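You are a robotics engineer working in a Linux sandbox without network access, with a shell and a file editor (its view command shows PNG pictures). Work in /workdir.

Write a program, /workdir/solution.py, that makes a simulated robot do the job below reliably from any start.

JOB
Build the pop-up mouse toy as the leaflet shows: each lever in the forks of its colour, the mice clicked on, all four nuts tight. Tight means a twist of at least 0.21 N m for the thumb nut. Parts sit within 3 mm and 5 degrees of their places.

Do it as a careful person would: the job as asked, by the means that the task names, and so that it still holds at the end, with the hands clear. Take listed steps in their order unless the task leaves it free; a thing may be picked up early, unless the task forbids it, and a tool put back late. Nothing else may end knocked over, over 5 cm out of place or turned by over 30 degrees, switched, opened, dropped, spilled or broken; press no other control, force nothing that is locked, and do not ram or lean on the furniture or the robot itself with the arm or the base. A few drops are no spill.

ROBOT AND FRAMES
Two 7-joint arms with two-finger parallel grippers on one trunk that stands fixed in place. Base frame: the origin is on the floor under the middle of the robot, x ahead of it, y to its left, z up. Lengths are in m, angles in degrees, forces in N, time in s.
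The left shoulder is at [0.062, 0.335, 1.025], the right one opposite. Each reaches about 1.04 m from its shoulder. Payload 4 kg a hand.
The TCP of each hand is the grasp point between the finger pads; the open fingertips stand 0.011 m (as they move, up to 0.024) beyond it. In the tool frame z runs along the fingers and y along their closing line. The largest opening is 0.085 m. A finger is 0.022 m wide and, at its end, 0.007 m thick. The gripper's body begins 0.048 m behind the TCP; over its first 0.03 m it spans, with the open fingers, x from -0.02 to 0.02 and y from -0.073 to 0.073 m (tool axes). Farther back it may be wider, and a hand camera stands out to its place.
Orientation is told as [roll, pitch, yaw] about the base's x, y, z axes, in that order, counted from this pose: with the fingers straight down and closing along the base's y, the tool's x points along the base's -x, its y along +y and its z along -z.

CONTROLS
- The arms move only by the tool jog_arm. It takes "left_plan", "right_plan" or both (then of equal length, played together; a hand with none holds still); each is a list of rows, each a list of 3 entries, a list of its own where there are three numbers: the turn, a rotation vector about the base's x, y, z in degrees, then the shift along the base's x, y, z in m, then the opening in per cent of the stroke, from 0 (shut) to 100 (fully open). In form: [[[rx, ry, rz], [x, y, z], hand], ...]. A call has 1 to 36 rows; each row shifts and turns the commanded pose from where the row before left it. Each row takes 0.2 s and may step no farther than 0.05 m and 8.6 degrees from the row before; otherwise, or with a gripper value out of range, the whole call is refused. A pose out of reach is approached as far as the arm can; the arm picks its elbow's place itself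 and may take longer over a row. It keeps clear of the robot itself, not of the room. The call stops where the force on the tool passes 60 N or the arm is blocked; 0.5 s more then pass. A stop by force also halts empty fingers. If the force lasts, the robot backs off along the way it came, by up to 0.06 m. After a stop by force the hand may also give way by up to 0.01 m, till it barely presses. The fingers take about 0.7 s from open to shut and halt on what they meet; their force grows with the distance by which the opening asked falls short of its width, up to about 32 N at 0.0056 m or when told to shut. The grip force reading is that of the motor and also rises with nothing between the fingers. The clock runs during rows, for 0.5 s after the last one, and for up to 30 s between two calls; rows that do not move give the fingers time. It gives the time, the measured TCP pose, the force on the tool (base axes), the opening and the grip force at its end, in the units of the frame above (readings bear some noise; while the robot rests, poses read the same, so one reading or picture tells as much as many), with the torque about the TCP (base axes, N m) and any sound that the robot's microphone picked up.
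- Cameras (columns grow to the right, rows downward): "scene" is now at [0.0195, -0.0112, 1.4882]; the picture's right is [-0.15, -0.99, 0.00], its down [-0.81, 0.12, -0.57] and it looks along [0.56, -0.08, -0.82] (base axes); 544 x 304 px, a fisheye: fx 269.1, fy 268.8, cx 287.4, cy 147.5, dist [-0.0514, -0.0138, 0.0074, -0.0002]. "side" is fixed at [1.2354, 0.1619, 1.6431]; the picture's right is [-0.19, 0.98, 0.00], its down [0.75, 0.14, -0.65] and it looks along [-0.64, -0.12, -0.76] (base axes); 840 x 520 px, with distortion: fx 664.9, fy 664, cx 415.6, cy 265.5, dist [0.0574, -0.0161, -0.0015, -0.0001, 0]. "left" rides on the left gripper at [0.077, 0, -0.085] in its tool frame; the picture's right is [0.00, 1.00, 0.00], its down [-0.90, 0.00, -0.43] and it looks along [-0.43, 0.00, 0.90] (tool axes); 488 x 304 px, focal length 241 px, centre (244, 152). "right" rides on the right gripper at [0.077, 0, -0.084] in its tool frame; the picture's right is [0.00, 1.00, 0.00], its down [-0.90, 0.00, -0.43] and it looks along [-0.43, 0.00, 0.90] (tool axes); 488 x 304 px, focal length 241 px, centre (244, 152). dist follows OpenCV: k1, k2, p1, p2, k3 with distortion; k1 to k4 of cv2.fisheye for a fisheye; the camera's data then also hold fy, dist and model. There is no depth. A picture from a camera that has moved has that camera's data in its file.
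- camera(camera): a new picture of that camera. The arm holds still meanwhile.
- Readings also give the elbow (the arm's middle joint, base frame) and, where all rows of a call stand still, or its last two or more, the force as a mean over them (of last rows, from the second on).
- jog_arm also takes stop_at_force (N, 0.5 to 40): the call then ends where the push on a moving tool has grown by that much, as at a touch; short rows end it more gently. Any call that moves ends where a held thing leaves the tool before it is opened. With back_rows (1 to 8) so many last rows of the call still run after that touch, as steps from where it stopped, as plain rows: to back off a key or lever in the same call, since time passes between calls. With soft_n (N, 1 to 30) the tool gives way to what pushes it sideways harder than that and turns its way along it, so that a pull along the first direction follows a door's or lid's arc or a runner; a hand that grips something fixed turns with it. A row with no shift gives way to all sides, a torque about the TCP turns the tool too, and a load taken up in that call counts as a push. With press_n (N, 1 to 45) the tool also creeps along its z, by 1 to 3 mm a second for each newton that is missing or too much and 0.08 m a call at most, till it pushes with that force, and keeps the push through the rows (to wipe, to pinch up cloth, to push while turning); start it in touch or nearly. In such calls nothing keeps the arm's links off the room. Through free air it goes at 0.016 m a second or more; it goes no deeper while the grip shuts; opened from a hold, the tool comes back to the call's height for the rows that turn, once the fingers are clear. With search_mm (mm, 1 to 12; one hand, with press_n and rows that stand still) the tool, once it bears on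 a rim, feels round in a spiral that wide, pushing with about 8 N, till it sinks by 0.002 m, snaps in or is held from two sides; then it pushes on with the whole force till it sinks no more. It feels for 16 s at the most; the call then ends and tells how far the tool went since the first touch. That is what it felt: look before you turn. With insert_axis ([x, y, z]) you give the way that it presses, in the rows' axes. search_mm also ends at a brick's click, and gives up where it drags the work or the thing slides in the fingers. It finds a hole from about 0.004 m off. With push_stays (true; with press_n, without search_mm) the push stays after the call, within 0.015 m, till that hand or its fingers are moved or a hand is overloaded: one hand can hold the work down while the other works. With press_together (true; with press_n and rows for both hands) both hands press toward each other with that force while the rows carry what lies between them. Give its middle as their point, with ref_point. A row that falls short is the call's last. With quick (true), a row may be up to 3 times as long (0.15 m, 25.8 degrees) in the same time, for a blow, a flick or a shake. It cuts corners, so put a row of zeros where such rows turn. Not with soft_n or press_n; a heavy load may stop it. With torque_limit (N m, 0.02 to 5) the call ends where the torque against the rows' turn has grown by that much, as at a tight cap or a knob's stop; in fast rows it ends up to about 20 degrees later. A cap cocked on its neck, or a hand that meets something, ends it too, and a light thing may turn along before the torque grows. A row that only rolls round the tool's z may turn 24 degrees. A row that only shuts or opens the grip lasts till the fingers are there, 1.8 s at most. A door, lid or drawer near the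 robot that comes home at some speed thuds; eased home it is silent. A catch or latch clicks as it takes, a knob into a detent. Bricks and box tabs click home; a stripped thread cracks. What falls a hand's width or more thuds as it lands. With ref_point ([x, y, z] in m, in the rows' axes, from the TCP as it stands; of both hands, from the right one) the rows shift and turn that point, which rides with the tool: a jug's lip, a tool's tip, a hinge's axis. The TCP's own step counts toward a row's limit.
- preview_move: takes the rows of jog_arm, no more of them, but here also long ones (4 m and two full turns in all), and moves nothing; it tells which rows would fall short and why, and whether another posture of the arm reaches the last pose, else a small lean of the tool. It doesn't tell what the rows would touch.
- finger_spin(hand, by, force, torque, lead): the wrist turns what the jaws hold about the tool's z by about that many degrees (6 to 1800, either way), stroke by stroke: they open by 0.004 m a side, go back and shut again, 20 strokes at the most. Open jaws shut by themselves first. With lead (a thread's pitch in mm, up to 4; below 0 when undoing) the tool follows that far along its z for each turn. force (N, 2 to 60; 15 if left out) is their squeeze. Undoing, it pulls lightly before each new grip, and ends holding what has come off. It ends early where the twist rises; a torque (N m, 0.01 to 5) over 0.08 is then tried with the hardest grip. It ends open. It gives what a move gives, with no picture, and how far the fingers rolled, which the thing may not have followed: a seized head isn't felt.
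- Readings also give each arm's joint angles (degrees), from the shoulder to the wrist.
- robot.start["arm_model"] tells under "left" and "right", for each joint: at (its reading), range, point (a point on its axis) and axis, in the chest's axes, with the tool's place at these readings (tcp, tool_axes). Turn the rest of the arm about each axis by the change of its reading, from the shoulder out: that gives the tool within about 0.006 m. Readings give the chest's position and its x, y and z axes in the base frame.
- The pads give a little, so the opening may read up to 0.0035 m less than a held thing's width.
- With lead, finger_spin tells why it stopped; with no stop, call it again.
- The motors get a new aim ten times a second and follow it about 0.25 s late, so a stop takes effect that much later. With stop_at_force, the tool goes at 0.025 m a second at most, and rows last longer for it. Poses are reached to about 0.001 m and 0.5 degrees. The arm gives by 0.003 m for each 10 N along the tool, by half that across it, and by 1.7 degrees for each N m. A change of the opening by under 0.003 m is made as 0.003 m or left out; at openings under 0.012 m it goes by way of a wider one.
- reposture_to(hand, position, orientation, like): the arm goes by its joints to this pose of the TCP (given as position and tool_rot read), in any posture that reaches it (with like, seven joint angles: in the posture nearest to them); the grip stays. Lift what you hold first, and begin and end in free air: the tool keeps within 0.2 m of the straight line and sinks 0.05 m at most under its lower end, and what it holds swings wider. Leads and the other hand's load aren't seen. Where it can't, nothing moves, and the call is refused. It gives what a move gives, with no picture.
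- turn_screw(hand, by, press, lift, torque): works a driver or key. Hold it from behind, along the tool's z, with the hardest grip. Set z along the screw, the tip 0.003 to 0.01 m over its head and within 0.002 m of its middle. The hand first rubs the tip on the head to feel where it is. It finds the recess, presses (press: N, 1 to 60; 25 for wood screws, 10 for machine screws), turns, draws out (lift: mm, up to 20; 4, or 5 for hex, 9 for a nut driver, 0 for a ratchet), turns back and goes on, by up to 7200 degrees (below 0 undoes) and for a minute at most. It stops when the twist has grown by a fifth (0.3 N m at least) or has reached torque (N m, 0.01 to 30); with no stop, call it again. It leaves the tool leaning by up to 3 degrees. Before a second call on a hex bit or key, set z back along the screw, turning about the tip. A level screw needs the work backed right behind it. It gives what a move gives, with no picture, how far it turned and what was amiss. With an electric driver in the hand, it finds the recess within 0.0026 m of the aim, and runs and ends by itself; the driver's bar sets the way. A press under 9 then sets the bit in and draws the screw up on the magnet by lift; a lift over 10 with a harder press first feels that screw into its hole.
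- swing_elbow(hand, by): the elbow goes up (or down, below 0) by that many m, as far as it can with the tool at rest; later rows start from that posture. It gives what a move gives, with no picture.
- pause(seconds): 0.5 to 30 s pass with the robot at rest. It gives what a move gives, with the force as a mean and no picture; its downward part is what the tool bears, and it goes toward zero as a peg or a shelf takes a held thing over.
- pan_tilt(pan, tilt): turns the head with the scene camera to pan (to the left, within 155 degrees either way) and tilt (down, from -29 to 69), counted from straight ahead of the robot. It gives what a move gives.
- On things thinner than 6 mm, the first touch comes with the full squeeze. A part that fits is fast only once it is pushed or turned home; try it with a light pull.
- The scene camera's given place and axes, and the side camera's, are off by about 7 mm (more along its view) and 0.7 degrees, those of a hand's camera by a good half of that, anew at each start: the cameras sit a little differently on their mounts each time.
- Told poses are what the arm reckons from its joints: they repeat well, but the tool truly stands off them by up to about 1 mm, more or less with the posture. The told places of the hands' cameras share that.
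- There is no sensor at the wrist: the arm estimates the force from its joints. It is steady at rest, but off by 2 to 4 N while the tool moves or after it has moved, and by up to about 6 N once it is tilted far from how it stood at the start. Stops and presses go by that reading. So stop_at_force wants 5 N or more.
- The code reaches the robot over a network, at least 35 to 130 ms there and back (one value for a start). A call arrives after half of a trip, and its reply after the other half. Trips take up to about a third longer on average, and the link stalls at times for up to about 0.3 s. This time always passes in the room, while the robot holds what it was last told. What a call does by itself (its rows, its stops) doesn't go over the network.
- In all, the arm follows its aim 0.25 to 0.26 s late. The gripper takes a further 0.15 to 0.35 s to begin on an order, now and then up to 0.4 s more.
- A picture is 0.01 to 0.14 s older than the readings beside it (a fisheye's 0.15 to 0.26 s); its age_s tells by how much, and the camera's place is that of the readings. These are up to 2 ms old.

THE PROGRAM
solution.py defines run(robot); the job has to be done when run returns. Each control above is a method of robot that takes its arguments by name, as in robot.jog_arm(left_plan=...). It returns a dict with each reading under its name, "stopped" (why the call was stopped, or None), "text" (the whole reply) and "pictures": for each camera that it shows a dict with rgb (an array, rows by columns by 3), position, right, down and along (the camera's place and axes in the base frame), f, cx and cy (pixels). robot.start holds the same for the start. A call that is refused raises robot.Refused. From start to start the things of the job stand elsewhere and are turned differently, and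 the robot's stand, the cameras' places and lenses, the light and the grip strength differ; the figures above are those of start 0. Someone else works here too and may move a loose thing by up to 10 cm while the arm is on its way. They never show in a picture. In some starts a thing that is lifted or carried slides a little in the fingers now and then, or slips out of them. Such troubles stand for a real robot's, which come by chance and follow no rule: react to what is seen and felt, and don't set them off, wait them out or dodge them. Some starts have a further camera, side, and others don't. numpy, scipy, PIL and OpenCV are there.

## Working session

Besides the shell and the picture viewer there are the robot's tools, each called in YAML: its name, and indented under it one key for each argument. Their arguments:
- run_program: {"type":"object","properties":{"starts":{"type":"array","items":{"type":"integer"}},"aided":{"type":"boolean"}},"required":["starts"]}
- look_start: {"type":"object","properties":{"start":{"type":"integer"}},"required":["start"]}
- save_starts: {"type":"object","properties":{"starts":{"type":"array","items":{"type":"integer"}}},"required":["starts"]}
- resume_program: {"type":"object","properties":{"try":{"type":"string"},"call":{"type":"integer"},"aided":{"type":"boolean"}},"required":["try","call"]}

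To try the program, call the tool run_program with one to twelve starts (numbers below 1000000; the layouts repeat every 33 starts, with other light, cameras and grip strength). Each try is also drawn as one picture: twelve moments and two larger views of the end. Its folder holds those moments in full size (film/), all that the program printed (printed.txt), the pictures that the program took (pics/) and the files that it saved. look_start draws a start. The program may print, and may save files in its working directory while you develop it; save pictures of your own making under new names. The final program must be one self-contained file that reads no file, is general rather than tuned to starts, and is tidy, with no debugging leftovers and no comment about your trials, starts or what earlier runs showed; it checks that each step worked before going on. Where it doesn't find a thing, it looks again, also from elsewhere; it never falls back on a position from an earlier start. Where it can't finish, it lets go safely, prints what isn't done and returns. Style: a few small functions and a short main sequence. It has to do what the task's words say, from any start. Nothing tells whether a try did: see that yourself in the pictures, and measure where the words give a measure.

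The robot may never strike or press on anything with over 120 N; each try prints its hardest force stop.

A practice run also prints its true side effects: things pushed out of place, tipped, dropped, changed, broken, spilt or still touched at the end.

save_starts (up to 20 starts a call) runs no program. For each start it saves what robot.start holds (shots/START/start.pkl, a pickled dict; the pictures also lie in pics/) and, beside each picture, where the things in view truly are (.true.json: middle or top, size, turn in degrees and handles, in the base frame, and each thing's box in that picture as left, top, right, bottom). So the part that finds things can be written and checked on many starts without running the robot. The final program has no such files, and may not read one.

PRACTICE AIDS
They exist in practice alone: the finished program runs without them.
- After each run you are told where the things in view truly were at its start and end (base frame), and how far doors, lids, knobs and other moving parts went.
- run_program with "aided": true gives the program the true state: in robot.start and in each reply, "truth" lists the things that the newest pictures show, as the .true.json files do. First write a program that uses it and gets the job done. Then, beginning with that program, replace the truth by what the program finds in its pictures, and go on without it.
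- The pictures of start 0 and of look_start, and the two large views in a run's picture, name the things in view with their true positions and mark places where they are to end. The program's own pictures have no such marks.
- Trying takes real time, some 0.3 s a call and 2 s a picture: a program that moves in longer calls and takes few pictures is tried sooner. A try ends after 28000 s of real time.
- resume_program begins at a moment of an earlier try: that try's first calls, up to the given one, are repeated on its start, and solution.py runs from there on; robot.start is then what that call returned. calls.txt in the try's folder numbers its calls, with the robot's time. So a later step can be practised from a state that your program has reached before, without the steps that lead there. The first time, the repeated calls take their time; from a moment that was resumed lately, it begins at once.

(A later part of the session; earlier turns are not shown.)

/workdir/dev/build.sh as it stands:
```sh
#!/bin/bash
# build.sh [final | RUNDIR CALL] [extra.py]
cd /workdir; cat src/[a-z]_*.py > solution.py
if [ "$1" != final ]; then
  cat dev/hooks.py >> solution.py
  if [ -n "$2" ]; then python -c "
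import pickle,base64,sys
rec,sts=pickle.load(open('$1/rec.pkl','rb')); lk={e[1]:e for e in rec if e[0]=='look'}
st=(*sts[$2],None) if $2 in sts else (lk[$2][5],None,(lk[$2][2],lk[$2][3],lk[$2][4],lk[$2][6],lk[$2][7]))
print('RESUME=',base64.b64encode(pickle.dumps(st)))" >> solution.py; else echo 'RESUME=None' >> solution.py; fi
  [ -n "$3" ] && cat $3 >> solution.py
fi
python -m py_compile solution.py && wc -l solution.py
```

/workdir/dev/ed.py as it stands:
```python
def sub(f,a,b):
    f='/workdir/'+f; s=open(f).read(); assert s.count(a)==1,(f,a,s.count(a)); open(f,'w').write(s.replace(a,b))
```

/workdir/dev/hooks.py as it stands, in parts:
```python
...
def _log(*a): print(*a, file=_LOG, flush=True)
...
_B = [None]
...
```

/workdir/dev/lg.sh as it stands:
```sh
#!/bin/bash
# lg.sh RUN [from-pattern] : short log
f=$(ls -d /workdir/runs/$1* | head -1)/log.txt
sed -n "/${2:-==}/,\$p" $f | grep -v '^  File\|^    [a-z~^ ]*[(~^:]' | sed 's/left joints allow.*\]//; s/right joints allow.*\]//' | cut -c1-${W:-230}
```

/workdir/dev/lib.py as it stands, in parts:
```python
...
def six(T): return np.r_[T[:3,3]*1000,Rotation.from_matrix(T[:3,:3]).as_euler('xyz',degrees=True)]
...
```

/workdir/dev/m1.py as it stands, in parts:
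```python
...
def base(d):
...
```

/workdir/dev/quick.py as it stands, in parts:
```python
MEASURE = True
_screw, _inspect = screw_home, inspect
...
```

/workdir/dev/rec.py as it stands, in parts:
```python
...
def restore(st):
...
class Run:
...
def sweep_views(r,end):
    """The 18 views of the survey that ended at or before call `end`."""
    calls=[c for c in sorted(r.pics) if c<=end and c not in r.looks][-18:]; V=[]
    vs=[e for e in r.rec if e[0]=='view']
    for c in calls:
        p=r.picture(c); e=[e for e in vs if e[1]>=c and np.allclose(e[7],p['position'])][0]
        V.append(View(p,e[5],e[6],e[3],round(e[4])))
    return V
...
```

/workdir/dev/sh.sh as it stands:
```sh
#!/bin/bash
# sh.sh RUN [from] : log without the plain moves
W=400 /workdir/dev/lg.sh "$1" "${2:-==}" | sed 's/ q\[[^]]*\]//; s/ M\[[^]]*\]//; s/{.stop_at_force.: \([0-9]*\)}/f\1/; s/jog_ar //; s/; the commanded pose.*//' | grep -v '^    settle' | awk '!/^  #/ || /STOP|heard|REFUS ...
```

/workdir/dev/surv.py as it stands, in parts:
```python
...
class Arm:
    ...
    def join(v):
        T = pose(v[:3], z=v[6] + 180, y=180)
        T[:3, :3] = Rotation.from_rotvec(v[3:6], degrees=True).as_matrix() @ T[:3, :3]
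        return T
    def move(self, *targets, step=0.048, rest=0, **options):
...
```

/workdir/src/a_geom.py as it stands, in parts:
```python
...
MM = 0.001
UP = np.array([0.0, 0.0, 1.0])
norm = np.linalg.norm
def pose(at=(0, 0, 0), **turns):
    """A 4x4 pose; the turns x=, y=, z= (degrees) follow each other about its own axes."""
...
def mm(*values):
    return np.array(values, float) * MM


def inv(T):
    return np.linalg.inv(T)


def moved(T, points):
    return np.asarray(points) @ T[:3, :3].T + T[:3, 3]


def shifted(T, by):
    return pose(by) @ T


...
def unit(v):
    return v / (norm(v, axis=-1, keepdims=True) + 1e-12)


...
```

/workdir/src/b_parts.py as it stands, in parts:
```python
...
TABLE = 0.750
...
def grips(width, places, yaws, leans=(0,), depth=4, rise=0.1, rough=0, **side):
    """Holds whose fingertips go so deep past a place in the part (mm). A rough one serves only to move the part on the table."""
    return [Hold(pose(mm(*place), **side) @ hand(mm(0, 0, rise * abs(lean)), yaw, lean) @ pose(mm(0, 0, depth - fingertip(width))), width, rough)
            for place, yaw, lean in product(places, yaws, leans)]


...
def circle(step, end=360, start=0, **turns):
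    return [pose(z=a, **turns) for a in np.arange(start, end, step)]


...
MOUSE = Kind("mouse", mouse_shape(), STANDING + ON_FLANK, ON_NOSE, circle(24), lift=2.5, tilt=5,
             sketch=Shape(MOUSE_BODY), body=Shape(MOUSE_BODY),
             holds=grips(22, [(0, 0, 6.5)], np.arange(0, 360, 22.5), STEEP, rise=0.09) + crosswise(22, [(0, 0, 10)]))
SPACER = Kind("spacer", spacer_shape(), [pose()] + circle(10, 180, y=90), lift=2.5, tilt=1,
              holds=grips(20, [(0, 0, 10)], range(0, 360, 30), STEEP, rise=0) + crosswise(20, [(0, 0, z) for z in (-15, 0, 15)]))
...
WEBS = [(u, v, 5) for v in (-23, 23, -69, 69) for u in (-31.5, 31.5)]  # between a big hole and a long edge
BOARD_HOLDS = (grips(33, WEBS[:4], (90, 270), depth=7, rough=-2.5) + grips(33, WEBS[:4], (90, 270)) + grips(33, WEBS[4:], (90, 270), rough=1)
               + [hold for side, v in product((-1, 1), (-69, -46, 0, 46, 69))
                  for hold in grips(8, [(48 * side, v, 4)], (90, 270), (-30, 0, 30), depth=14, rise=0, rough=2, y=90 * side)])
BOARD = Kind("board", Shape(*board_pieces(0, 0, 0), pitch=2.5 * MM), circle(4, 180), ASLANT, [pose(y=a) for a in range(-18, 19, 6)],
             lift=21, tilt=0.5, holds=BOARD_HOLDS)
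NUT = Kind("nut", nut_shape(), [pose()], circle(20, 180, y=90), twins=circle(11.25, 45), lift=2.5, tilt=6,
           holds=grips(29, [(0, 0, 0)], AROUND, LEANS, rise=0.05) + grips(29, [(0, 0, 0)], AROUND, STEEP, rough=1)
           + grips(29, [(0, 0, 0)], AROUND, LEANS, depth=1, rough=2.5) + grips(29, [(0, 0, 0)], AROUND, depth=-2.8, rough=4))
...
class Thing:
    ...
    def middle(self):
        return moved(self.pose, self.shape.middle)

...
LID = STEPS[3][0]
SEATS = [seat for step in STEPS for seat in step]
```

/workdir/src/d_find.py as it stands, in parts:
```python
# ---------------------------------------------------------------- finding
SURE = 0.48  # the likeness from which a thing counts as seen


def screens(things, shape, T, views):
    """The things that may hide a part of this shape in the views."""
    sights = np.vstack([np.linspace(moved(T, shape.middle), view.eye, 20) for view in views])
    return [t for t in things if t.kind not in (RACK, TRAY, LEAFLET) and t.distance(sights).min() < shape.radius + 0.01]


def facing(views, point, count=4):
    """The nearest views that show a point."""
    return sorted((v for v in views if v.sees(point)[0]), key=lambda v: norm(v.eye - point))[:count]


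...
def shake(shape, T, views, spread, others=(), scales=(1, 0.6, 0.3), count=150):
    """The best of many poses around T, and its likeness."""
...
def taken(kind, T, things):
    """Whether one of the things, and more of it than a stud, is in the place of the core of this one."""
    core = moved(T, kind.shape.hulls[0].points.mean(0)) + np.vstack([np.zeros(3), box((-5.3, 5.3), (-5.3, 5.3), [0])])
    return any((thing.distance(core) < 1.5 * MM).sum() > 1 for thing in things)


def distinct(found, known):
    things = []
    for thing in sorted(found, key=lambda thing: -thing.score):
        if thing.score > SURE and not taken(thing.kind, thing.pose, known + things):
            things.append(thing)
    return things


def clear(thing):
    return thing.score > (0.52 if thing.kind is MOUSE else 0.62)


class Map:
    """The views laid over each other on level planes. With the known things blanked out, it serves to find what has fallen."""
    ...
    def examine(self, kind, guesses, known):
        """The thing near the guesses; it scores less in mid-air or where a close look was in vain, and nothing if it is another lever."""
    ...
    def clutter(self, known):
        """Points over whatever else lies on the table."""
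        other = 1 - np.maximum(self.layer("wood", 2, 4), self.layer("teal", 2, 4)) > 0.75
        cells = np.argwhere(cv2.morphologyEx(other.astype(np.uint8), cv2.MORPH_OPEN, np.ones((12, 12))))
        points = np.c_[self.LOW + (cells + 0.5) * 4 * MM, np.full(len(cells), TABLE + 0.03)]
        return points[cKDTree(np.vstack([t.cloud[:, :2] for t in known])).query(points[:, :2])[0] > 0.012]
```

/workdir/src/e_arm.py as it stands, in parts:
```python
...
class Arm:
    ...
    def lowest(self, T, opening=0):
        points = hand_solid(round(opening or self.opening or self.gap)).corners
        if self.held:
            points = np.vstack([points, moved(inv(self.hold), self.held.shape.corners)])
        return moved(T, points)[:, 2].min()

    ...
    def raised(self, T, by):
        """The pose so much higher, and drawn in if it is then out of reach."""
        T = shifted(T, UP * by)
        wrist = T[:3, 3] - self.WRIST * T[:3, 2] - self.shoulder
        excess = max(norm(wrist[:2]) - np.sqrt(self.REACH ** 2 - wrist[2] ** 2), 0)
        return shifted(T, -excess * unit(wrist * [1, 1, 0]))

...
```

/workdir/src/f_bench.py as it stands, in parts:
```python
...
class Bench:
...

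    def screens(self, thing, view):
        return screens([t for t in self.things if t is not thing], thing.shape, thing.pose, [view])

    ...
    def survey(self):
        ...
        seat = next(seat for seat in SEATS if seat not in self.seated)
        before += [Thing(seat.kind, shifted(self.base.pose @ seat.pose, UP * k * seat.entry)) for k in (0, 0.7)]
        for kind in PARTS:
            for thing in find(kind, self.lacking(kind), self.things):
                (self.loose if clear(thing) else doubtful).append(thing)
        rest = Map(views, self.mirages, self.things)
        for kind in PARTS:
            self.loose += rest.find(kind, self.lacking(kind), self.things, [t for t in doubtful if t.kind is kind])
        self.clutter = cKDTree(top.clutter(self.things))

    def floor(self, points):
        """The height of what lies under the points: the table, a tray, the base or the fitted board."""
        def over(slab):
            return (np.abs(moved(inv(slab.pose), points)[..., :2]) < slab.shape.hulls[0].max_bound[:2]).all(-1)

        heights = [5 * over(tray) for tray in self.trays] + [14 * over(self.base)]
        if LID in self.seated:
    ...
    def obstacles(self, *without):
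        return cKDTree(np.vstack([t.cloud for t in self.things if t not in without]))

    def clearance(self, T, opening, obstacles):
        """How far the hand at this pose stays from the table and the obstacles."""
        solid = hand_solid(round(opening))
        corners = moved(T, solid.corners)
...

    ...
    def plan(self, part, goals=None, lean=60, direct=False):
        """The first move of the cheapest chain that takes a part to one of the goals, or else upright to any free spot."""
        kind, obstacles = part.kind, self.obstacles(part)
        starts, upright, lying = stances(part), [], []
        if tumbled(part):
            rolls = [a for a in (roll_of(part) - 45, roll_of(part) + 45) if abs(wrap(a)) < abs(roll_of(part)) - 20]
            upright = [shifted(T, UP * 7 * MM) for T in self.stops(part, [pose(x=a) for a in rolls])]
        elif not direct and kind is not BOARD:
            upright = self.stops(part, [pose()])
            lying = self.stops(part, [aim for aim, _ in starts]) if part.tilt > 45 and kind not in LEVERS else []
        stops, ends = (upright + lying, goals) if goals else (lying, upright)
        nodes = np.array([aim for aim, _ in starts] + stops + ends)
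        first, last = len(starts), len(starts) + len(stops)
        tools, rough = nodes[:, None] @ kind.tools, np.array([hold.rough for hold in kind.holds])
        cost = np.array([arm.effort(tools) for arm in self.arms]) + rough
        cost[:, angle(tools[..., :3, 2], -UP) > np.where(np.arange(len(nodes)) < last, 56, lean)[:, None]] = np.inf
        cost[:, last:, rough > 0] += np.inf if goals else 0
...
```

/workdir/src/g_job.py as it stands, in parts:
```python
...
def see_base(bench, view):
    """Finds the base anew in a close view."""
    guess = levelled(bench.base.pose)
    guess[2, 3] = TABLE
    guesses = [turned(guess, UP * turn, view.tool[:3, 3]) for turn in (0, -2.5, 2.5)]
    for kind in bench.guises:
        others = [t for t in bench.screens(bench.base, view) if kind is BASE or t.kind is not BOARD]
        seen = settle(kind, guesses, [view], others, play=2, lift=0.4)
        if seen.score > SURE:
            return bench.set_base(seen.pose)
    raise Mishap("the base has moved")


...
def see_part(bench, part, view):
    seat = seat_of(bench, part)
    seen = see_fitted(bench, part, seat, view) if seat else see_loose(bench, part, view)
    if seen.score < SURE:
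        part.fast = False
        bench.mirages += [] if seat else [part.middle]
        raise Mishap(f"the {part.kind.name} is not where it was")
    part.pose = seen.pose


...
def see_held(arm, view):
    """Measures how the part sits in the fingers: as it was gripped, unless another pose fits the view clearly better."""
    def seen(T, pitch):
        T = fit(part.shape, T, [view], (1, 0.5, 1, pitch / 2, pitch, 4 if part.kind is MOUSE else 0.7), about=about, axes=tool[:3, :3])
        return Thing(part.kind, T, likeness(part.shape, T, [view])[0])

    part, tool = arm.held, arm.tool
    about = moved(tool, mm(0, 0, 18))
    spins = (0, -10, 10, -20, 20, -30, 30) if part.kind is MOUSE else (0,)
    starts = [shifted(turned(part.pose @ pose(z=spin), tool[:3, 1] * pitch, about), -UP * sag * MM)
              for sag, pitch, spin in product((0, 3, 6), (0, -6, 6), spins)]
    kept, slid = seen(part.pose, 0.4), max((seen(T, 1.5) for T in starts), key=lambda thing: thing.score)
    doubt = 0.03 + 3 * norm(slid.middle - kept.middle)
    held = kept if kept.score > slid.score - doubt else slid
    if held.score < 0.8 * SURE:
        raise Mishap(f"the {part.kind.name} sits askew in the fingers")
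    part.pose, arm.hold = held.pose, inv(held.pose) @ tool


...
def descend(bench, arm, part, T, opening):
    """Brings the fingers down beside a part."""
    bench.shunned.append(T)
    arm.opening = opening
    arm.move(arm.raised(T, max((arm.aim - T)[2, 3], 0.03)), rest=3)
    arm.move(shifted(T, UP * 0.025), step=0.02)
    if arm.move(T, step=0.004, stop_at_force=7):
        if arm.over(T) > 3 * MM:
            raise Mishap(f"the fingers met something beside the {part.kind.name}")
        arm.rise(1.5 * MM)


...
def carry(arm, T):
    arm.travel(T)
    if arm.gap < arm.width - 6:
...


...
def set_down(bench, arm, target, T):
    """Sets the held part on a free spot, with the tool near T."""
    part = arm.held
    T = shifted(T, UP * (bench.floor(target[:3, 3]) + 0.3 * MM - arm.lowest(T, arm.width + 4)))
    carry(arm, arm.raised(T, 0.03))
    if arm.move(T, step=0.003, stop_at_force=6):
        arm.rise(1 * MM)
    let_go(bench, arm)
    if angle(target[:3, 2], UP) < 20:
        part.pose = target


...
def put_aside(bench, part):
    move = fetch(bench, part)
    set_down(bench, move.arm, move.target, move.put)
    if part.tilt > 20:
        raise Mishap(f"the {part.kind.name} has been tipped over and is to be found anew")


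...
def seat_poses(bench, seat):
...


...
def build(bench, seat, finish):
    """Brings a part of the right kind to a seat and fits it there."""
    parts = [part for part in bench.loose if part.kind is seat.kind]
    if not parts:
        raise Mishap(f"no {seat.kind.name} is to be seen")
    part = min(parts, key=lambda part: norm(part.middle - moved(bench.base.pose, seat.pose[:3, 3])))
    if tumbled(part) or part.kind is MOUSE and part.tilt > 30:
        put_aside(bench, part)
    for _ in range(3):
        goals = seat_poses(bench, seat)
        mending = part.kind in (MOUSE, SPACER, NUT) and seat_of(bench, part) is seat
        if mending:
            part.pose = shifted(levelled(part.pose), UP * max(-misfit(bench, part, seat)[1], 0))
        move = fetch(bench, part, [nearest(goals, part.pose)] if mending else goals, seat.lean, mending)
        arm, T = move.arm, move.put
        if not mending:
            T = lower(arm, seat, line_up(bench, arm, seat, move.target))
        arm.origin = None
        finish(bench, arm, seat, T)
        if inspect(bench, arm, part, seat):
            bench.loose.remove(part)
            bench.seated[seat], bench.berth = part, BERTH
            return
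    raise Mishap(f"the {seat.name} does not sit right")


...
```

```bash
cd /workdir/dev; python - <<'E'
from ed import sub
sub('src/b_parts.py','''BOARD_HOLDS = (grips(33, WEBS[:4], (90, 270), depth=7, rough=-2.5) + grips(33, WEBS[:4], (90, 270)) + grips(33, WEBS[4:], (90, 270), rough=1)
''','''BOARD_HOLDS = (grips(33, WEBS[:4], (90, 270), depth=7, rough=-2.5) + grips(33, WEBS[:4], (90, 270))
               + [hold for roll in (-12, 0, 12) for hold in grips(33, WEBS, (90, 270), depth=4 + abs(roll) / 3, rough=1 + abs(roll) / 8, y=roll)]
''')
sub('src/b_parts.py','y=90 * side)])','y=96 * side)])')
sub('src/d_find.py','.sum() > 1 for thing in things)','.sum() > 1 + (kind is BOARD) for thing in things)')
sub('src/f_bench.py','''        elif not direct and kind is not BOARD:
''','''        elif kind is BOARD:
            rack = self.trays[1].pose @ pose(mm(75, 0, 21))
            racks = [rack] if goals else [rack, rack @ pose(mm(48, 0, 0), y=45) @ pose(mm(-48, 0, 0))]  # let go aslant, it tips flat
            upright = [T @ turn for T in racks for turn in circle(180)]
        elif not direct:
''')
sub('src/g_job.py','''    arm.move(shifted(T, UP * 0.025), step=0.02)
''','''    arm.move(shifted(T, 0.025 * unit(UP - T[2, 1] * T[:3, 1])), step=0.02)
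''')
sub('src/g_job.py','''    T = shifted(T, UP * (bench.floor(target[:3, 3]) + 0.3 * MM - arm.lowest(T, arm.width + 4)))
    carry(arm, arm.raised(T, 0.03))
    if arm.move(T, step=0.003, stop_at_force=6):
''','''    drop = arm.lowest(T, arm.width + 4) - bench.floor(target[:3, 3]) - 0.3 * MM
    carry(arm, arm.raised(T, 0.03 - min(drop, 0)))
    if arm.move(shifted(T, -UP * drop), step=0.003, stop_at_force=6):
''')
sub('src/g_job.py','''    if part.tilt > 20:
        raise''','''    if part.tilt > 20 or part.kind is BOARD:
        raise''')
sub('src/g_job.py','part.kind is MOUSE and part.tilt > 30:','part.kind in (MOUSE, BOARD) and part.tilt > 30:')
E
cat > s1.py <<'E'
# scores of seated parts and of empty seats in survey views
from rec import *
cv2.setNumThreads(1)
for run in sys.argv[1:]:
    r=Run(run); L=open(r.dir+'/log.txt').read()
    import re
    for call in map(int,re.findall(r'== make_room \(state at call (\d+)',L)):
        b=restore(r.states[call][0]); V=sweep_views(r,call); m=Map(V,[]); o=[]
        if run=='021_start143' and call>=465: b.loose=[t for t in b.loose if t.kind is not BOARD]+[Thing(BOARD,pose(mm(628,-145,793),z=142,y=-48,x=6))]
        for seat in SEATS[:12]:
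            if LID in b.seated: break
            p=b.seated.get(seat); T=p.pose if p else b.base.pose@seat.pose
            th=m.examine(seat.kind,[T],[t for t in b.things if t is not p]); o.append(f"{'' if p else '-'}{seat.kind.name[0]}{th.score:.2f}/{norm(th.middle-moved(T,seat.kind.shape.middle))*1000:.0f}")
        print(run,call,' '.join(o),flush=True)
E
export OMP_NUM_THREADS=1 OPENBLAS_NUM_THREADS=1; (python s1.py 021_start143 > /tmp/a.txt &  python s1.py 021_start141 021_start142 021_start144 021_start154 021_start155 > /tmp/b.txt; wait); cat /tmp/a.txt /tmp/b.txt
```

```text
021_start143 44 -r0.32/30 -g0.00/27 -b0.00/24 -w0.00/23 -m0.17/21 -m0.17/5 -m0.16/6 -m0.16/9 -s0.45/10 -s0.42/14 -s0.44/8 -s0.48/7
021_start143 293 r0.75/0 g0.79/1 b0.77/1 w0.71/0 m0.67/2 m0.67/2 -m0.19/8 -m0.20/5 -s0.43/8 -s0.49/11 -s0.46/7 -s0.51/10
021_start143 465 r0.76/0 g0.77/1 b0.77/1 w0.74/1 m0.68/1 m0.65/2 m0.66/2 m0.54/3 s0.75/0 s0.76/1 s0.75/0 s0.71/1
021_start143 513 r0.76/1 g0.79/1 b0.80/1 w0.75/1 m0.67/1 m0.69/2 m0.66/1 m0.56/2 s0.73/2 s0.74/1 s0.74/1 s0.72/1
021_start143 557 r0.74/1 g0.76/0 b0.77/1 w0.72/1 m0.68/2 m0.69/3 m0.62/2 m0.57/2 s0.78/1 s0.73/1 s0.71/0 s0.76/1
021_start143 601 r0.77/1 g0.77/1 b0.79/1 w0.74/1 m0.67/1 m0.70/2 m0.65/2 m0.58/2 s0.75/1 s0.76/2 s0.78/1 s0.79/2
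021_start143 645 r0.76/0 g0.77/1 b0.77/1 w0.71/1 m0.69/2 m0.67/2 m0.64/2 m0.49/3 s0.75/0 s0.76/1 s0.76/0 s0.72/1
021_start143 689 r0.75/1 g0.78/1 b0.80/1 w0.74/1 m0.65/1 m0.66/2 m0.66/1 m0.55/2 s0.74/1 s0.76/1 s0.75/1 s0.72/1
021_start143 737 r0.75/1 g0.76/0 b0.77/1 w0.72/1 m0.67/2 m0.67/3 m0.61/2 m0.57/2 s0.75/0 s0.73/1 s0.75/1 s0.75/1
021_start141 44 -r0.32/20 -g0.00/26 -b0.00/25 -w0.00/25 -m0.16/5 -m0.17/8 -m0.18/9 -m0.20/9 -s0.48/11 -s0.48/11 -s0.44/11 -s0.42/9
021_start141 495 r0.70/2 g0.74/2 b0.77/3 w0.72/3 m0.63/1 m0.63/1 m0.70/2 m0.65/2 s0.77/0 s0.69/3 s0.68/0 s0.70/2
021_start141 548 r0.77/1 g0.68/1 b0.71/3 w0.70/2 m0.71/1 m0.67/1 m0.66/1 m0.65/1 s0.74/0 s0.68/2 s0.74/0 s0.62/1
021_start141 636 
021_start142 44 -r0.32/21 -g0.30/25 -b0.00/14 -w0.00/23 -m0.15/9 -m0.17/8 -m0.17/7 -m0.16/11 -s0.42/10 -s0.44/10 -s0.41/12 -s0.42/9
021_start142 503 
021_start144 44 -r0.29/17 -g0.00/16 -b0.00/23 -w0.00/22 -m0.14/9 -m0.15/8 -m0.15/12 -m0.17/10 -s0.48/9 -s0.43/7 -s0.50/10 -s0.40/11
021_start144 323 r0.66/4 g0.72/3 b0.73/3 w0.62/17 m0.52/3 m0.55/2 m0.57/3 -m0.19/7 -s0.47/9 -s0.49/8 -s0.46/10 -s0.45/14
021_start154 44 -r0.00/21 -g0.00/20 -b0.00/13 -w0.00/17 -m0.13/6 -m0.16/7 -m0.16/4 -m0.21/19 -s0.44/9 -s0.47/9 -s0.49/8 -s0.48/8
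021_start154 546 
021_start155 44 -r0.00/20 -g0.00/18 -b0.00/20 -w0.32/14 -m0.15/10 -m0.15/8 -m0.16/10 -m0.16/11 -s0.47/8 -s0.45/7 -s0.48/11 -s0.44/13
```

```bash
cd /workdir/dev; python - <<'E'
s=open('s1.py').read()
a=s.index("            th=m.examine"); b=s.index("        print(run,call")
s=s[:a]+'''            sh=seat.kind.shape; vs=facing(V,moved(T,sh.middle)); ot=screens([t for t in b.things if t is not p],sh,T,vs)
            sc=[shake(sh,T,[v],np.array([1,1,.3,.3,.3,.5]),ot)[0] for v in vs]; o.append(f"{'' if p else '-'}{seat.kind.name[0]}{shake(sh,T,vs,np.array([1,1,.3,.3,.3,.5]),ot)[0]:.2f}/{max(sc):.2f}")
'''+s[b:]
open('s1.py','w').write(s)
E
export OMP_NUM_THREADS=1 OPENBLAS_NUM_THREADS=1; (python s1.py 021_start143 > /tmp/a.txt &  python s1.py 021_start141 021_start142 021_start144 021_start154 021_start155 > /tmp/b.txt; wait); cat /tmp/a.txt /tmp/b.txt | sed 's/0\././g'
```

```text
021_start143 44 -r.20/.34 -g.22/.44 -b.22/.46 -w.22/.26 -m.12/.21 -m.15/.23 -m.15/.21 -m.15/.19 -s.45/.55 -s.41/.53 -s.43/.45 -s.43/.54
021_start143 293 r.75/.80 g.79/.82 b.77/.80 w.71/.76 m.66/.75 m.67/.74 -m.15/.21 -m.17/.21 -s.44/.50 -s.45/.49 -s.45/.48 -s.47/.54
021_start143 465 r.76/.81 g.77/.81 b.77/.79 w.74/.80 m.67/.75 m.64/.74 m.65/.73 m.54/.59 s.75/.79 s.76/.79 s.74/.77 s.71/.79
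021_start143 513 r.76/.79 g.79/.80 b.80/.85 w.75/.82 m.67/.73 m.68/.73 m.66/.71 m.53/.59 s.74/.76 s.74/.80 s.72/.79 s.72/.82
021_start143 557 r.74/.77 g.77/.80 b.77/.82 w.72/.80 m.66/.74 m.64/.74 m.58/.68 m.56/.58 s.79/.82 s.73/.82 s.72/.76 s.76/.87
021_start143 601 r.76/.82 g.77/.83 b.78/.85 w.73/.78 m.68/.75 m.69/.74 m.64/.69 m.57/.61 s.74/.79 s.76/.78 s.78/.81 s.80/.81
021_start143 645 r.76/.81 g.77/.80 b.77/.79 w.71/.76 m.67/.76 m.65/.72 m.64/.72 m.54/.58 s.76/.79 s.77/.80 s.76/.79 s.71/.82
021_start143 689 r.75/.80 g.78/.80 b.79/.84 w.74/.80 m.66/.73 m.65/.72 m.66/.74 m.55/.60 s.75/.77 s.75/.78 s.74/.79 s.72/.85
021_start143 737 r.75/.77 g.77/.79 b.77/.82 w.72/.78 m.66/.75 m.62/.71 m.59/.69 m.56/.60 s.76/.80 s.73/.83 s.74/.78 s.76/.86
021_start141 44 -r.22/.40 -g.22/.24 -b.22/.39 -w.22/.23 -m.12/.17 -m.15/.20 -m.17/.22 -m.16/.20 -s.48/.46 -s.45/.57 -s.42/.49 -s.43/.53
021_start141 495 r.70/.84 g.75/.83 b.75/.82 w.68/.79 m.63/.74 m.63/.74 m.70/.71 m.65/.75 s.77/.77 s.67/.79 s.68/.75 s.71/.82
021_start141 548 r.77/.79 g.68/.83 b.69/.86 w.69/.82 m.67/.70 m.67/.75 m.66/.76 m.65/.75 s.74/.83 s.69/.86 s.73/.75 s.63/.79
021_start141 636 
021_start142 44 -r.23/.45 -g.21/.27 -b.20/.23 -w.22/.45 -m.13/.18 -m.15/.19 -m.16/.21 -m.14/.19 -s.44/.45 -s.44/.69 -s.43/.46 -s.40/.44
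021_start142 503 
021_start144 44 -r.19/.20 -g.20/.26 -b.19/.21 -w.23/.36 -m.13/.16 -m.13/.18 -m.13/.18 -m.13/.17 -s.42/.43 -s.43/.43 -s.39/.43 -s.44/.49
021_start144 323 r.65/.75 g.72/.82 b.72/.84 w.60/.72 m.54/.69 m.53/.68 m.56/.71 -m.13/.19 -s.44/.53 -s.48/.55 -s.44/.50 -s.44/.49
021_start154 44 -r.20/.22 -g.19/.20 -b.20/.22 -w.20/.22 -m.12/.14 -m.13/.20 -m.15/.21 -m.16/.21 -s.43/.48 -s.39/.42 -s.45/.57 -s.43/.46
021_start154 546 
021_start155 44 -r.19/.21 -g.19/.21 -b.19/.20 -w.21/.26 -m.13/.19 -m.14/.24 -m.12/.18 -m.13/.17 -s.41/.55 -s.42/.48 -s.40/.50 -s.44/.53
```

```bash
cd /workdir/dev; python - <<'E'
from ed import sub
sub('src/f_bench.py','''        self.clutter = cKDTree(top.clutter(self.things))
''','''        self.clutter = cKDTree(top.clutter(self.things))
        if any(t.kind is BOARD and t.middle[2] < TABLE + 0.035 for t in self.loose):  # then it hides none of the toy
            self.seated = {seat: part for seat, part in self.seated.items() if self.still_there(part, facing(views, part.middle))}

    def still_there(self, part, views):
        score, _ = shake(part.shape, part.pose, views, np.array([1, 1, 0.3, 0.3, 0.3, 0.5]), self.screens(part, *views))
        return score > (0.53 if part.kind is SPACER else 0.33)
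''')
sub('src/f_bench.py','''    def screens(self, thing, view):
        return screens([t for t in self.things if t is not thing], thing.shape, thing.pose, [view])''','''    def screens(self, thing, *views):
        return screens([t for t in self.things if t is not thing], thing.shape, thing.pose, views)''')
E
cat > exp.py <<'E'
class _Done(BaseException): pass
_build = build
def build(bench, seat, finish):
    if seat.kind is NUT: raise _Done
    _build(bench, seat, finish)
E
cat > b2.py <<'E'
from rec import *
r=Run('021_start143'); b=restore(r.states[465][0]); p=Thing(BOARD,pose(mm(628,-145,793),z=142,y=-48,x=6)); b.loose=[t for t in b.loose if t.kind is not BOARD]+[p]
m=b.plan(p); print(m.arm.side,m.width,six(m.pick),six(inv(p.pose)@m.pick),six(m.put),six(m.target),m.final, b.clearance(m.pick,m.width+6,b.obstacles(p)))
for run,call in (('021_start143',414),('021_start141',444)):
  b=restore(Run(run).states[call][0]); p=[t for t in b.loose if t.kind is BOARD][0]
  m=b.plan(p,seat_poses(b,LID),3); print(m.arm.side,m.width,six(m.pick),six(inv(p.pose)@m.pick),six(m.put),six(m.target),m.final, b.clearance(m.put,m.width+6,b.obstacles(p)))
E
export OMP_NUM_THREADS=1 OPENBLAS_NUM_THREADS=1; python b2.py; ./build.sh runs/021_start143 465 dev/exp.py
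```

```text
right 33 [ 584.55 -195.5   836.81 -143.84    4.01   56.47] [ 34.66  69.    19.87 168.     0.   -90.  ] [ 649.41 -414.28  788.59  168.22   -0.03   89.8 ] [ 684.23 -345.38  768.63   -0.03   -0.22  179.8 ] True 0.017898084860924125
right 33 [ 652.88 -322.46  791.77 -179.76   -0.25   89.86] [-31.5  23.   21.2 180.    0.   90. ] [ 601.13  -22.71  840.64 -179.79    0.06   70.45] [623.04 -54.92 819.35  -0.06   0.21 -19.55] True 0.0026577870780141594
right 33 [ 756.37 -276.62  793.14  178.19    1.25   92.07] [-31.5 -23.   21.2 180.    0.   90. ] [616.89  51.11 840.54 179.55   0.37  92.49] [647.53  75.33 819.44  -0.37  -0.45   2.49] True 0.002060917494335856
1756 solution.py
```

resume_program:
  try: "021_start143"
  call: 465
  aided: true

```text
start 143: the program ran to its end; ended at 998 s after 71 calls; force stops 0; side effects: none; picture: runs/022_start143/film.png
truly, at the start (base frame, m): toy base middle [0.64, -0.049, 0.795], turned -109.0 degrees; red paddle lever middle [0.654, 0.233, 0.78], turned -90.0 degrees; green paddle lever middle [0.708, 0.43, 0.774], turned 140.0 degrees; blue paddle lever middle [0.56, 0.151, 0.774], turned 80.0 degrees; white paddle lever middle [0.654, 0.297, 0.78], turned -90.0 degrees; wooden spacer middle [0.432, -0.377, 0.778], turned 60.0 degrees; wooden spacer middle [0.59, -0.313, 0.783], turned -90.0 degrees; wooden spacer middle [0.59, -0.377, 0.783], turned -90.0 degrees; wooden spacer middle [0.526, -0.324, 0.783], turned -21.0 degrees; cheese board middle [0.685, -0.345, 0.775], turned -90.0 degrees; mouse head middle [0.431, 0.194, 0.76], turned -155.0 degrees; mouse head middle [0.52, 0.297, 0.768], turned -90.0 degrees; mouse head middle [0.459, 0.087, 0.761], turned 40.0 degrees; mouse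 head middle [0.465, 0.01, 0.761], turned 50.0 degrees; thumb nut middle [0.547, -0.229, 0.762], turned 163.0 degrees; thumb nut middle [0.544, -0.492, 0.76], turned 59.0 degrees
truly, at the end (base frame, m): toy base middle [0.607, -0.049, 0.795], turned -110.0 degrees; red paddle lever middle [0.598, 0.028, 0.795], turned -109.0 degrees; green paddle lever middle [0.582, -0.016, 0.795], turned -110.0 degrees; blue paddle lever middle [0.567, -0.06, 0.795], turned -109.0 degrees; white paddle lever middle [0.552, -0.103, 0.795], turned -109.0 degrees; wooden spacer middle [0.556, -0.141, 0.792], turned 15.0 degrees; wooden spacer middle [0.689, 0.033, 0.792], turned -72.0 degrees; wooden spacer middle [0.625, 0.055, 0.792], turned -87.0 degrees; wooden spacer middle [0.619, -0.164, 0.792], turned 12.0 degrees; cheese board middle [0.622, -0.055, 0.824], turned -110.0 degrees; mouse head middle [0.62, -0.078, 0.815], turned -109.0 degrees; mouse head middle [0.605, -0.121, 0.815], turned -109.0 degrees; mouse head middle [0.635, -0.035, 0.815], turned -109.0 degrees; mouse head middle [0.651, 0.009, 0.814], turned -109.0 degrees; thumb nut middle [0.545, -0.228, 0.762], turned 162.0 degrees; thumb nut middle [0.544, -0.492, 0.76], turned 59.0 degrees
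Looking over the table again: the fingers met something beside the board.
mble
    build(bench, seat, finish)
    ~~~~~^^^^^^^^^^^^^^^^^^^^^
  File "solution.py", line 1755, in build
    if seat.kind is NUT: raise _Done
                         ^^^^^^^^^^^
<run_path>._Done
```

```bash
cd /workdir/dev && A=1 W=230 ./sh.sh 022_start143 | grep -v " [lr] [0-9]*  p.* 2[45]\.[0-9] " | head -70
```

```text
== make_room (state at call 466, t0)
== cheese board (state at call 466, t0)
- approach
plan 0.1s board right w33 pick [609.9 -216.5 786.0 -174.0 1.4 56.4] lean 6 put [653.1 -276.3 793.0 179.8 0.0 -90.2] lean 0 final False
  #467 t855 r 1  p[400.0 -559.5 1000.0] r[-0.1 -0.3 155.1] F[-0.1 1.0 -1.7] g85.1  
  #468 t861 repost r   p[400.2 -560.2 1000.2] r[0.1 0.3 154.9] F[-1.3 -1.9 0.2] g85.1  
  #469 t864 r 14  p[610.4 -216.3 836.3] r[-6.4 -1.6 -123.6] F[-1.1 -2.4 -0.8] g85.1  
see_part board [617.2 -154.7 763.8 1.1 -12.3 143.2] d[-2.3 -14.0 0.3][3.9 5.0 -3.1] err[-15.0 -7.2 -31.3] yaw179.2 tilt 12.4/42
see_around 0.2s spacer tray d[0.5 -0.8 0.7][-0.1 0.3 -0.1]
plan 0.1s board right w33 pick [555.9 -194.4 795.5 -167.7 1.1 53.4] lean 12 put [716.9 -277.4 792.7 179.5 -0.1 -90.3] lean 1 final False
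  #471 t867 r 5  p[554.8 -194.8 844.9] r[-12.2 -1.2 -126.4] F[0.7 2.6 -0.1] g85.1  
see_part board [616.1 -156.1 761.8 -1.6 -18.9 147.6] d[-1.1 -1.3 -2.0][5.9 4.0 3.7] err[-13.8 -8.9 -30.4] yaw-177.4 tilt 19.0/46
see_around 0.2s spacer tray d[0.1 -0.1 -0.2][0.0 -0.0 -0.1]
plan 0.1s board right w33 pick [559.7 -202.8 793.1 -161.1 -1.5 57.1] lean 19 put [717.1 -277.6 792.6 179.5 -0.1 -90.4] lean 1 final False
- grip
  #473 t869 r 4  p[560.3 -202.4 845.2] r[-19.0 1.6 -122.9] F[-0.6 -0.7 1.4] g45.1  
  #474 t870 r 2  p[567.9 -207.2 819.0] r[-18.7 1.5 -122.9] F[-1.0 0.2 5.5] g45.6  
  #475 t872 r 8 f7 p[565.6 -206.7 808.7] r[-18.7 1.5 -123.2] F[-0.9 -2.6 3.3] g43.2 STOP row 7 (right hand) touch 
over None [5.9 -3.9 15.6]
!! grip: Mishap the fingers met something beside the board
!! build: Mishap the fingers met something beside the board
- clear_hands
  #476 t874 r 3  p[564.3 -205.2 809.6] r[-18.9 1.4 -122.9] F[0.8 -1.5 1.6] g50.9  
  #477 t875 r 2  p[563.3 -205.2 889.8] r[-19.0 1.3 -123.0] F[0.9 1.0 -2.9] g49.3  
  #478 t878 repost r   p[399.7 -560.5 1000.3] r[-0.1 0.1 154.8] F[1.1 -2.1 -3.8] g49.3  
  #479 t879 l 3  p[399.9 559.9 1000.0] r[0.1 -0.3 -155.1] F[-1.1 -1.3 -0.2] g85.1  
  #480 t880 l 1  p[399.9 559.9 1000.0] r[0.1 -0.3 -155.1] F[-1.1 -1.2 -0.2] g85.1  
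  #481 t884 repost l   p[399.8 560.4 1000.4] r[-0.1 -0.1 -155.1] F[-1.1 -0.7 0.2] g85.1  
== survey
  #500 t909 l 8  p[400.1 560.0 999.9] r[0.0 0.0 -155.0] F[-1.5 0.9 0.2] g85.1  
  #519 t935 r 8  p[400.4 -560.2 999.9] r[-0.2 -0.2 155.2] F[-2.4 -0.8 -2.7] g85.1  
survey 39s leaflet 0.64 [844.1 3.4 759.0 -0.4 0.2 -6.0]; lever tray 0.85 [610.8 265.0 749.3 0.0 -0.2 -0.0]; spacer tray 0.73 [609.1 -344.7 748.4 0.1 0.2 -0.2]; base 0.00 [606.9 -49.0 749.5 0.1 0.1 -19.8]; red lever 0.00 [590.0 30.
== make_room (state at call 519, t935)
== cheese board (state at call 519, t935)
- approach
plan 0.0s board right w33 pick [646.6 -123.1 813.7 -151.7 3.9 35.4] lean 29 put [600.1 -22.3 840.8 -179.9 -0.1 70.2] lean 0 final True
  #520 t966 r 1  p[400.4 -560.1 1000.0] r[-0.1 -0.1 155.3] F[-2.5 -0.8 -2.7] g85.1  
  #521 t971 repost r   p[400.3 -559.8 1000.4] r[0.0 0.0 155.1] F[1.0 -0.7 -1.1] g85.1  
  #522 t975 r 16  p[645.9 -123.0 863.6] r[-28.3 -4.0 -144.8] F[-2.4 -1.6 -1.6] g85.1  
see_part board [637.1 -153.5 784.3 5.8 -32.5 122.3] d[0.9 -1.4 2.5][3.0 3.3 -0.3] err[-0.4 -0.1 -1.3] yaw177.3 tilt 33.0/33
see_around 0.2s spacer tray d[-0.6 -0.0 0.0][0.0 -0.1 0.0]
plan 0.0s board right w33 pick [649.5 -126.2 817.0 -147.4 4.9 35.4] lean 33 put [600.1 -22.3 840.8 -179.9 -0.1 70.2] lean 0 final True
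- grip
  #524 t978 r 4  p[649.1 -126.6 863.5] r[-32.5 -4.8 -144.5] F[-0.3 -0.8 -1.5] g47.2  
  #525 t979 r 2  p[656.9 -138.3 837.7] r[-32.6 -4.8 -144.5] F[-0.9 -0.5 1.0] g47.2  
  #526 t981 r 8 f7 p[649.4 -126.3 817.5] r[-32.5 -4.8 -144.5] F[0.5 -1.8 -0.9] g47.2  
  #527 t982 r 3  p[649.6 -126.5 816.8] r[-32.6 -5.0 -144.5] F[-0.6 -1.1 -1.5] g33.3  
- line_up
  #528 t986 r 12  p[600.7 -22.2 883.5] r[-0.1 0.3 -109.9] F[-0.1 -1.2 -0.2] g33.3  
see_held [621.7 -54.3 863.2 -0.6 -0.1 160.0] d[-0.8 0.1 1.1][0.3 -0.1 -0.1] score 0.82 err[-0.3 -0.4 -0.8] yaw180.0 tilt 0.6/1
see_base [606.8 -49.8 750.1 -0.1 -0.2 -20.0] d[-0.1 -0.8 0.6][-0.3 -0.2 -0.2] err[-0.3 -0.6 0.1] yaw0.0 tilt 0.2/0
- lower
  #530 t988 r 4  p[600.5 -22.1 864.1] r[0.1 -0.6 -109.8] F[-0.4 0.1 -3.8] g33.3  
  #531 t992 r 20 f6 p[600.5 -22.3 839.9] r[0.0 -0.6 -109.9] F[-1.9 -1.4 -1.5] g33.3  
over board [-0.1 0.4 -0.1]
- slide_home
  #532 t993 r 1  p[600.6 -22.3 839.9] r[0.1 -0.6 -109.9] F[-1.9 -1.3 -1.6] g33.3  
- let_go
  #533 t995 r 3  p[600.5 -22.4 839.7] r[0.1 -0.6 -109.9] F[-1.5 -0.8 -1.0] g39.2  
  #534 t996 r 4  p[600.2 -22.2 875.2] r[0.1 -0.6 -109.9] F[-0.4 2.0 -3.7] g39.2  
  #535 t998 r 4  p[599.7 -21.8 889.8] r[0.1 -0.5 -109.9] F[-3.5 0.2 -2.3] g85.1  
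see_base [607.0 -49.8 749.9 -0.2 -0.0 -19.8] d[0.2 -0.0 -0.2][-0.1 0.2 0.2] err[0.0 -0.6 -0.1] yaw0.2 tilt 0.2/0
see_part board [621.9 -55.3 819.7 0.3 -0.2 160.0] d[0.2 -0.3 -0.4][-0.1 0.4 -0.0] err[-0.1 -0.3 -0.2] yaw180.0 tilt 0.4/0
misfit cheese board [-0.1 -0.4 -0.1 0.1 -0.2 179.8] across 0.4 up -0.1 turn 0.3 fast False err[-0.1 -0.3 -0.2] yaw180.0 tilt 0.4/0
inspect cheese board True
Traceback (most recent call last):
<run_path>._Done
```

```bash
cd /workdir/dev; python - <<'E'
from ed import sub
sub('src/d_find.py','''def clear(thing):
    return thing.score > (0.52 if thing.kind is MOUSE else 0.62)
''','''def likely(thing):
    return thing.score > (0.58 if thing.kind is BOARD else 0.48)


def clear(thing):
    return thing.score > (0.52 if thing.kind is MOUSE else 0.62)
''')
sub('src/d_find.py','''SURE = 0.48  # the likeness from which a thing counts as seen


''','')
sub('src/d_find.py','if thing.score > SURE and','if likely(thing) and')
sub('src/g_job.py','if seen.score > SURE:','if likely(seen):')
sub('src/g_job.py','if seen.score < SURE:','if not likely(seen):')
sub('src/g_job.py','held.score < 0.8 * SURE','held.score < 0.38')
E
grep -n SURE ../src/*; cat > chaos.py <<'E'
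_P = dict(board=0.6); _PD = 0.3; _CH = dict(arm=None, rng=None, n=Counter())
_carry = carry
def carry(arm, T):
    if _CH['rng'] is None: _CH['rng'] = np.random.default_rng(int(arm.robot.start['pictures']['left']['rgb'].sum()) + _N['call'])
    name = arm.held.kind.name; key = len(_B[0].seated)
    if _CH['rng'].random() < _P.get(name, _PD) and _CH['n'][key] < 3:
        _CH['n'][key] += 1; call = arm.call
        def cut(control, **o):
            del arm.call
            k = f'{arm.side}_plan'; rows = o[k]; n = int(_CH['rng'].integers(0, max(len(rows) - 2, 1)))
            call(control, **{k: [[r, s, g if i < n else round((arm.width + 5) / .85, 1)] for i, (r, s, g) in enumerate(rows[:n + 5])]})
            _log(f'CHAOS {name} row {n}/{len(rows)}')
            call(control, **{k: [[[0, 0, 0], [0, 0, 0], 0]] * 3})
            return 'chaos: the held thing left the tool'
        arm.call = cut
    _carry(arm, T)
E
sed -i 's/^MEASURE = True/MEASURE = False/' quick.py; cat quick.py chaos.py > /tmp/qc.py; ./build.sh "" "" /tmp/qc.py
```

```text
1781 solution.py
```

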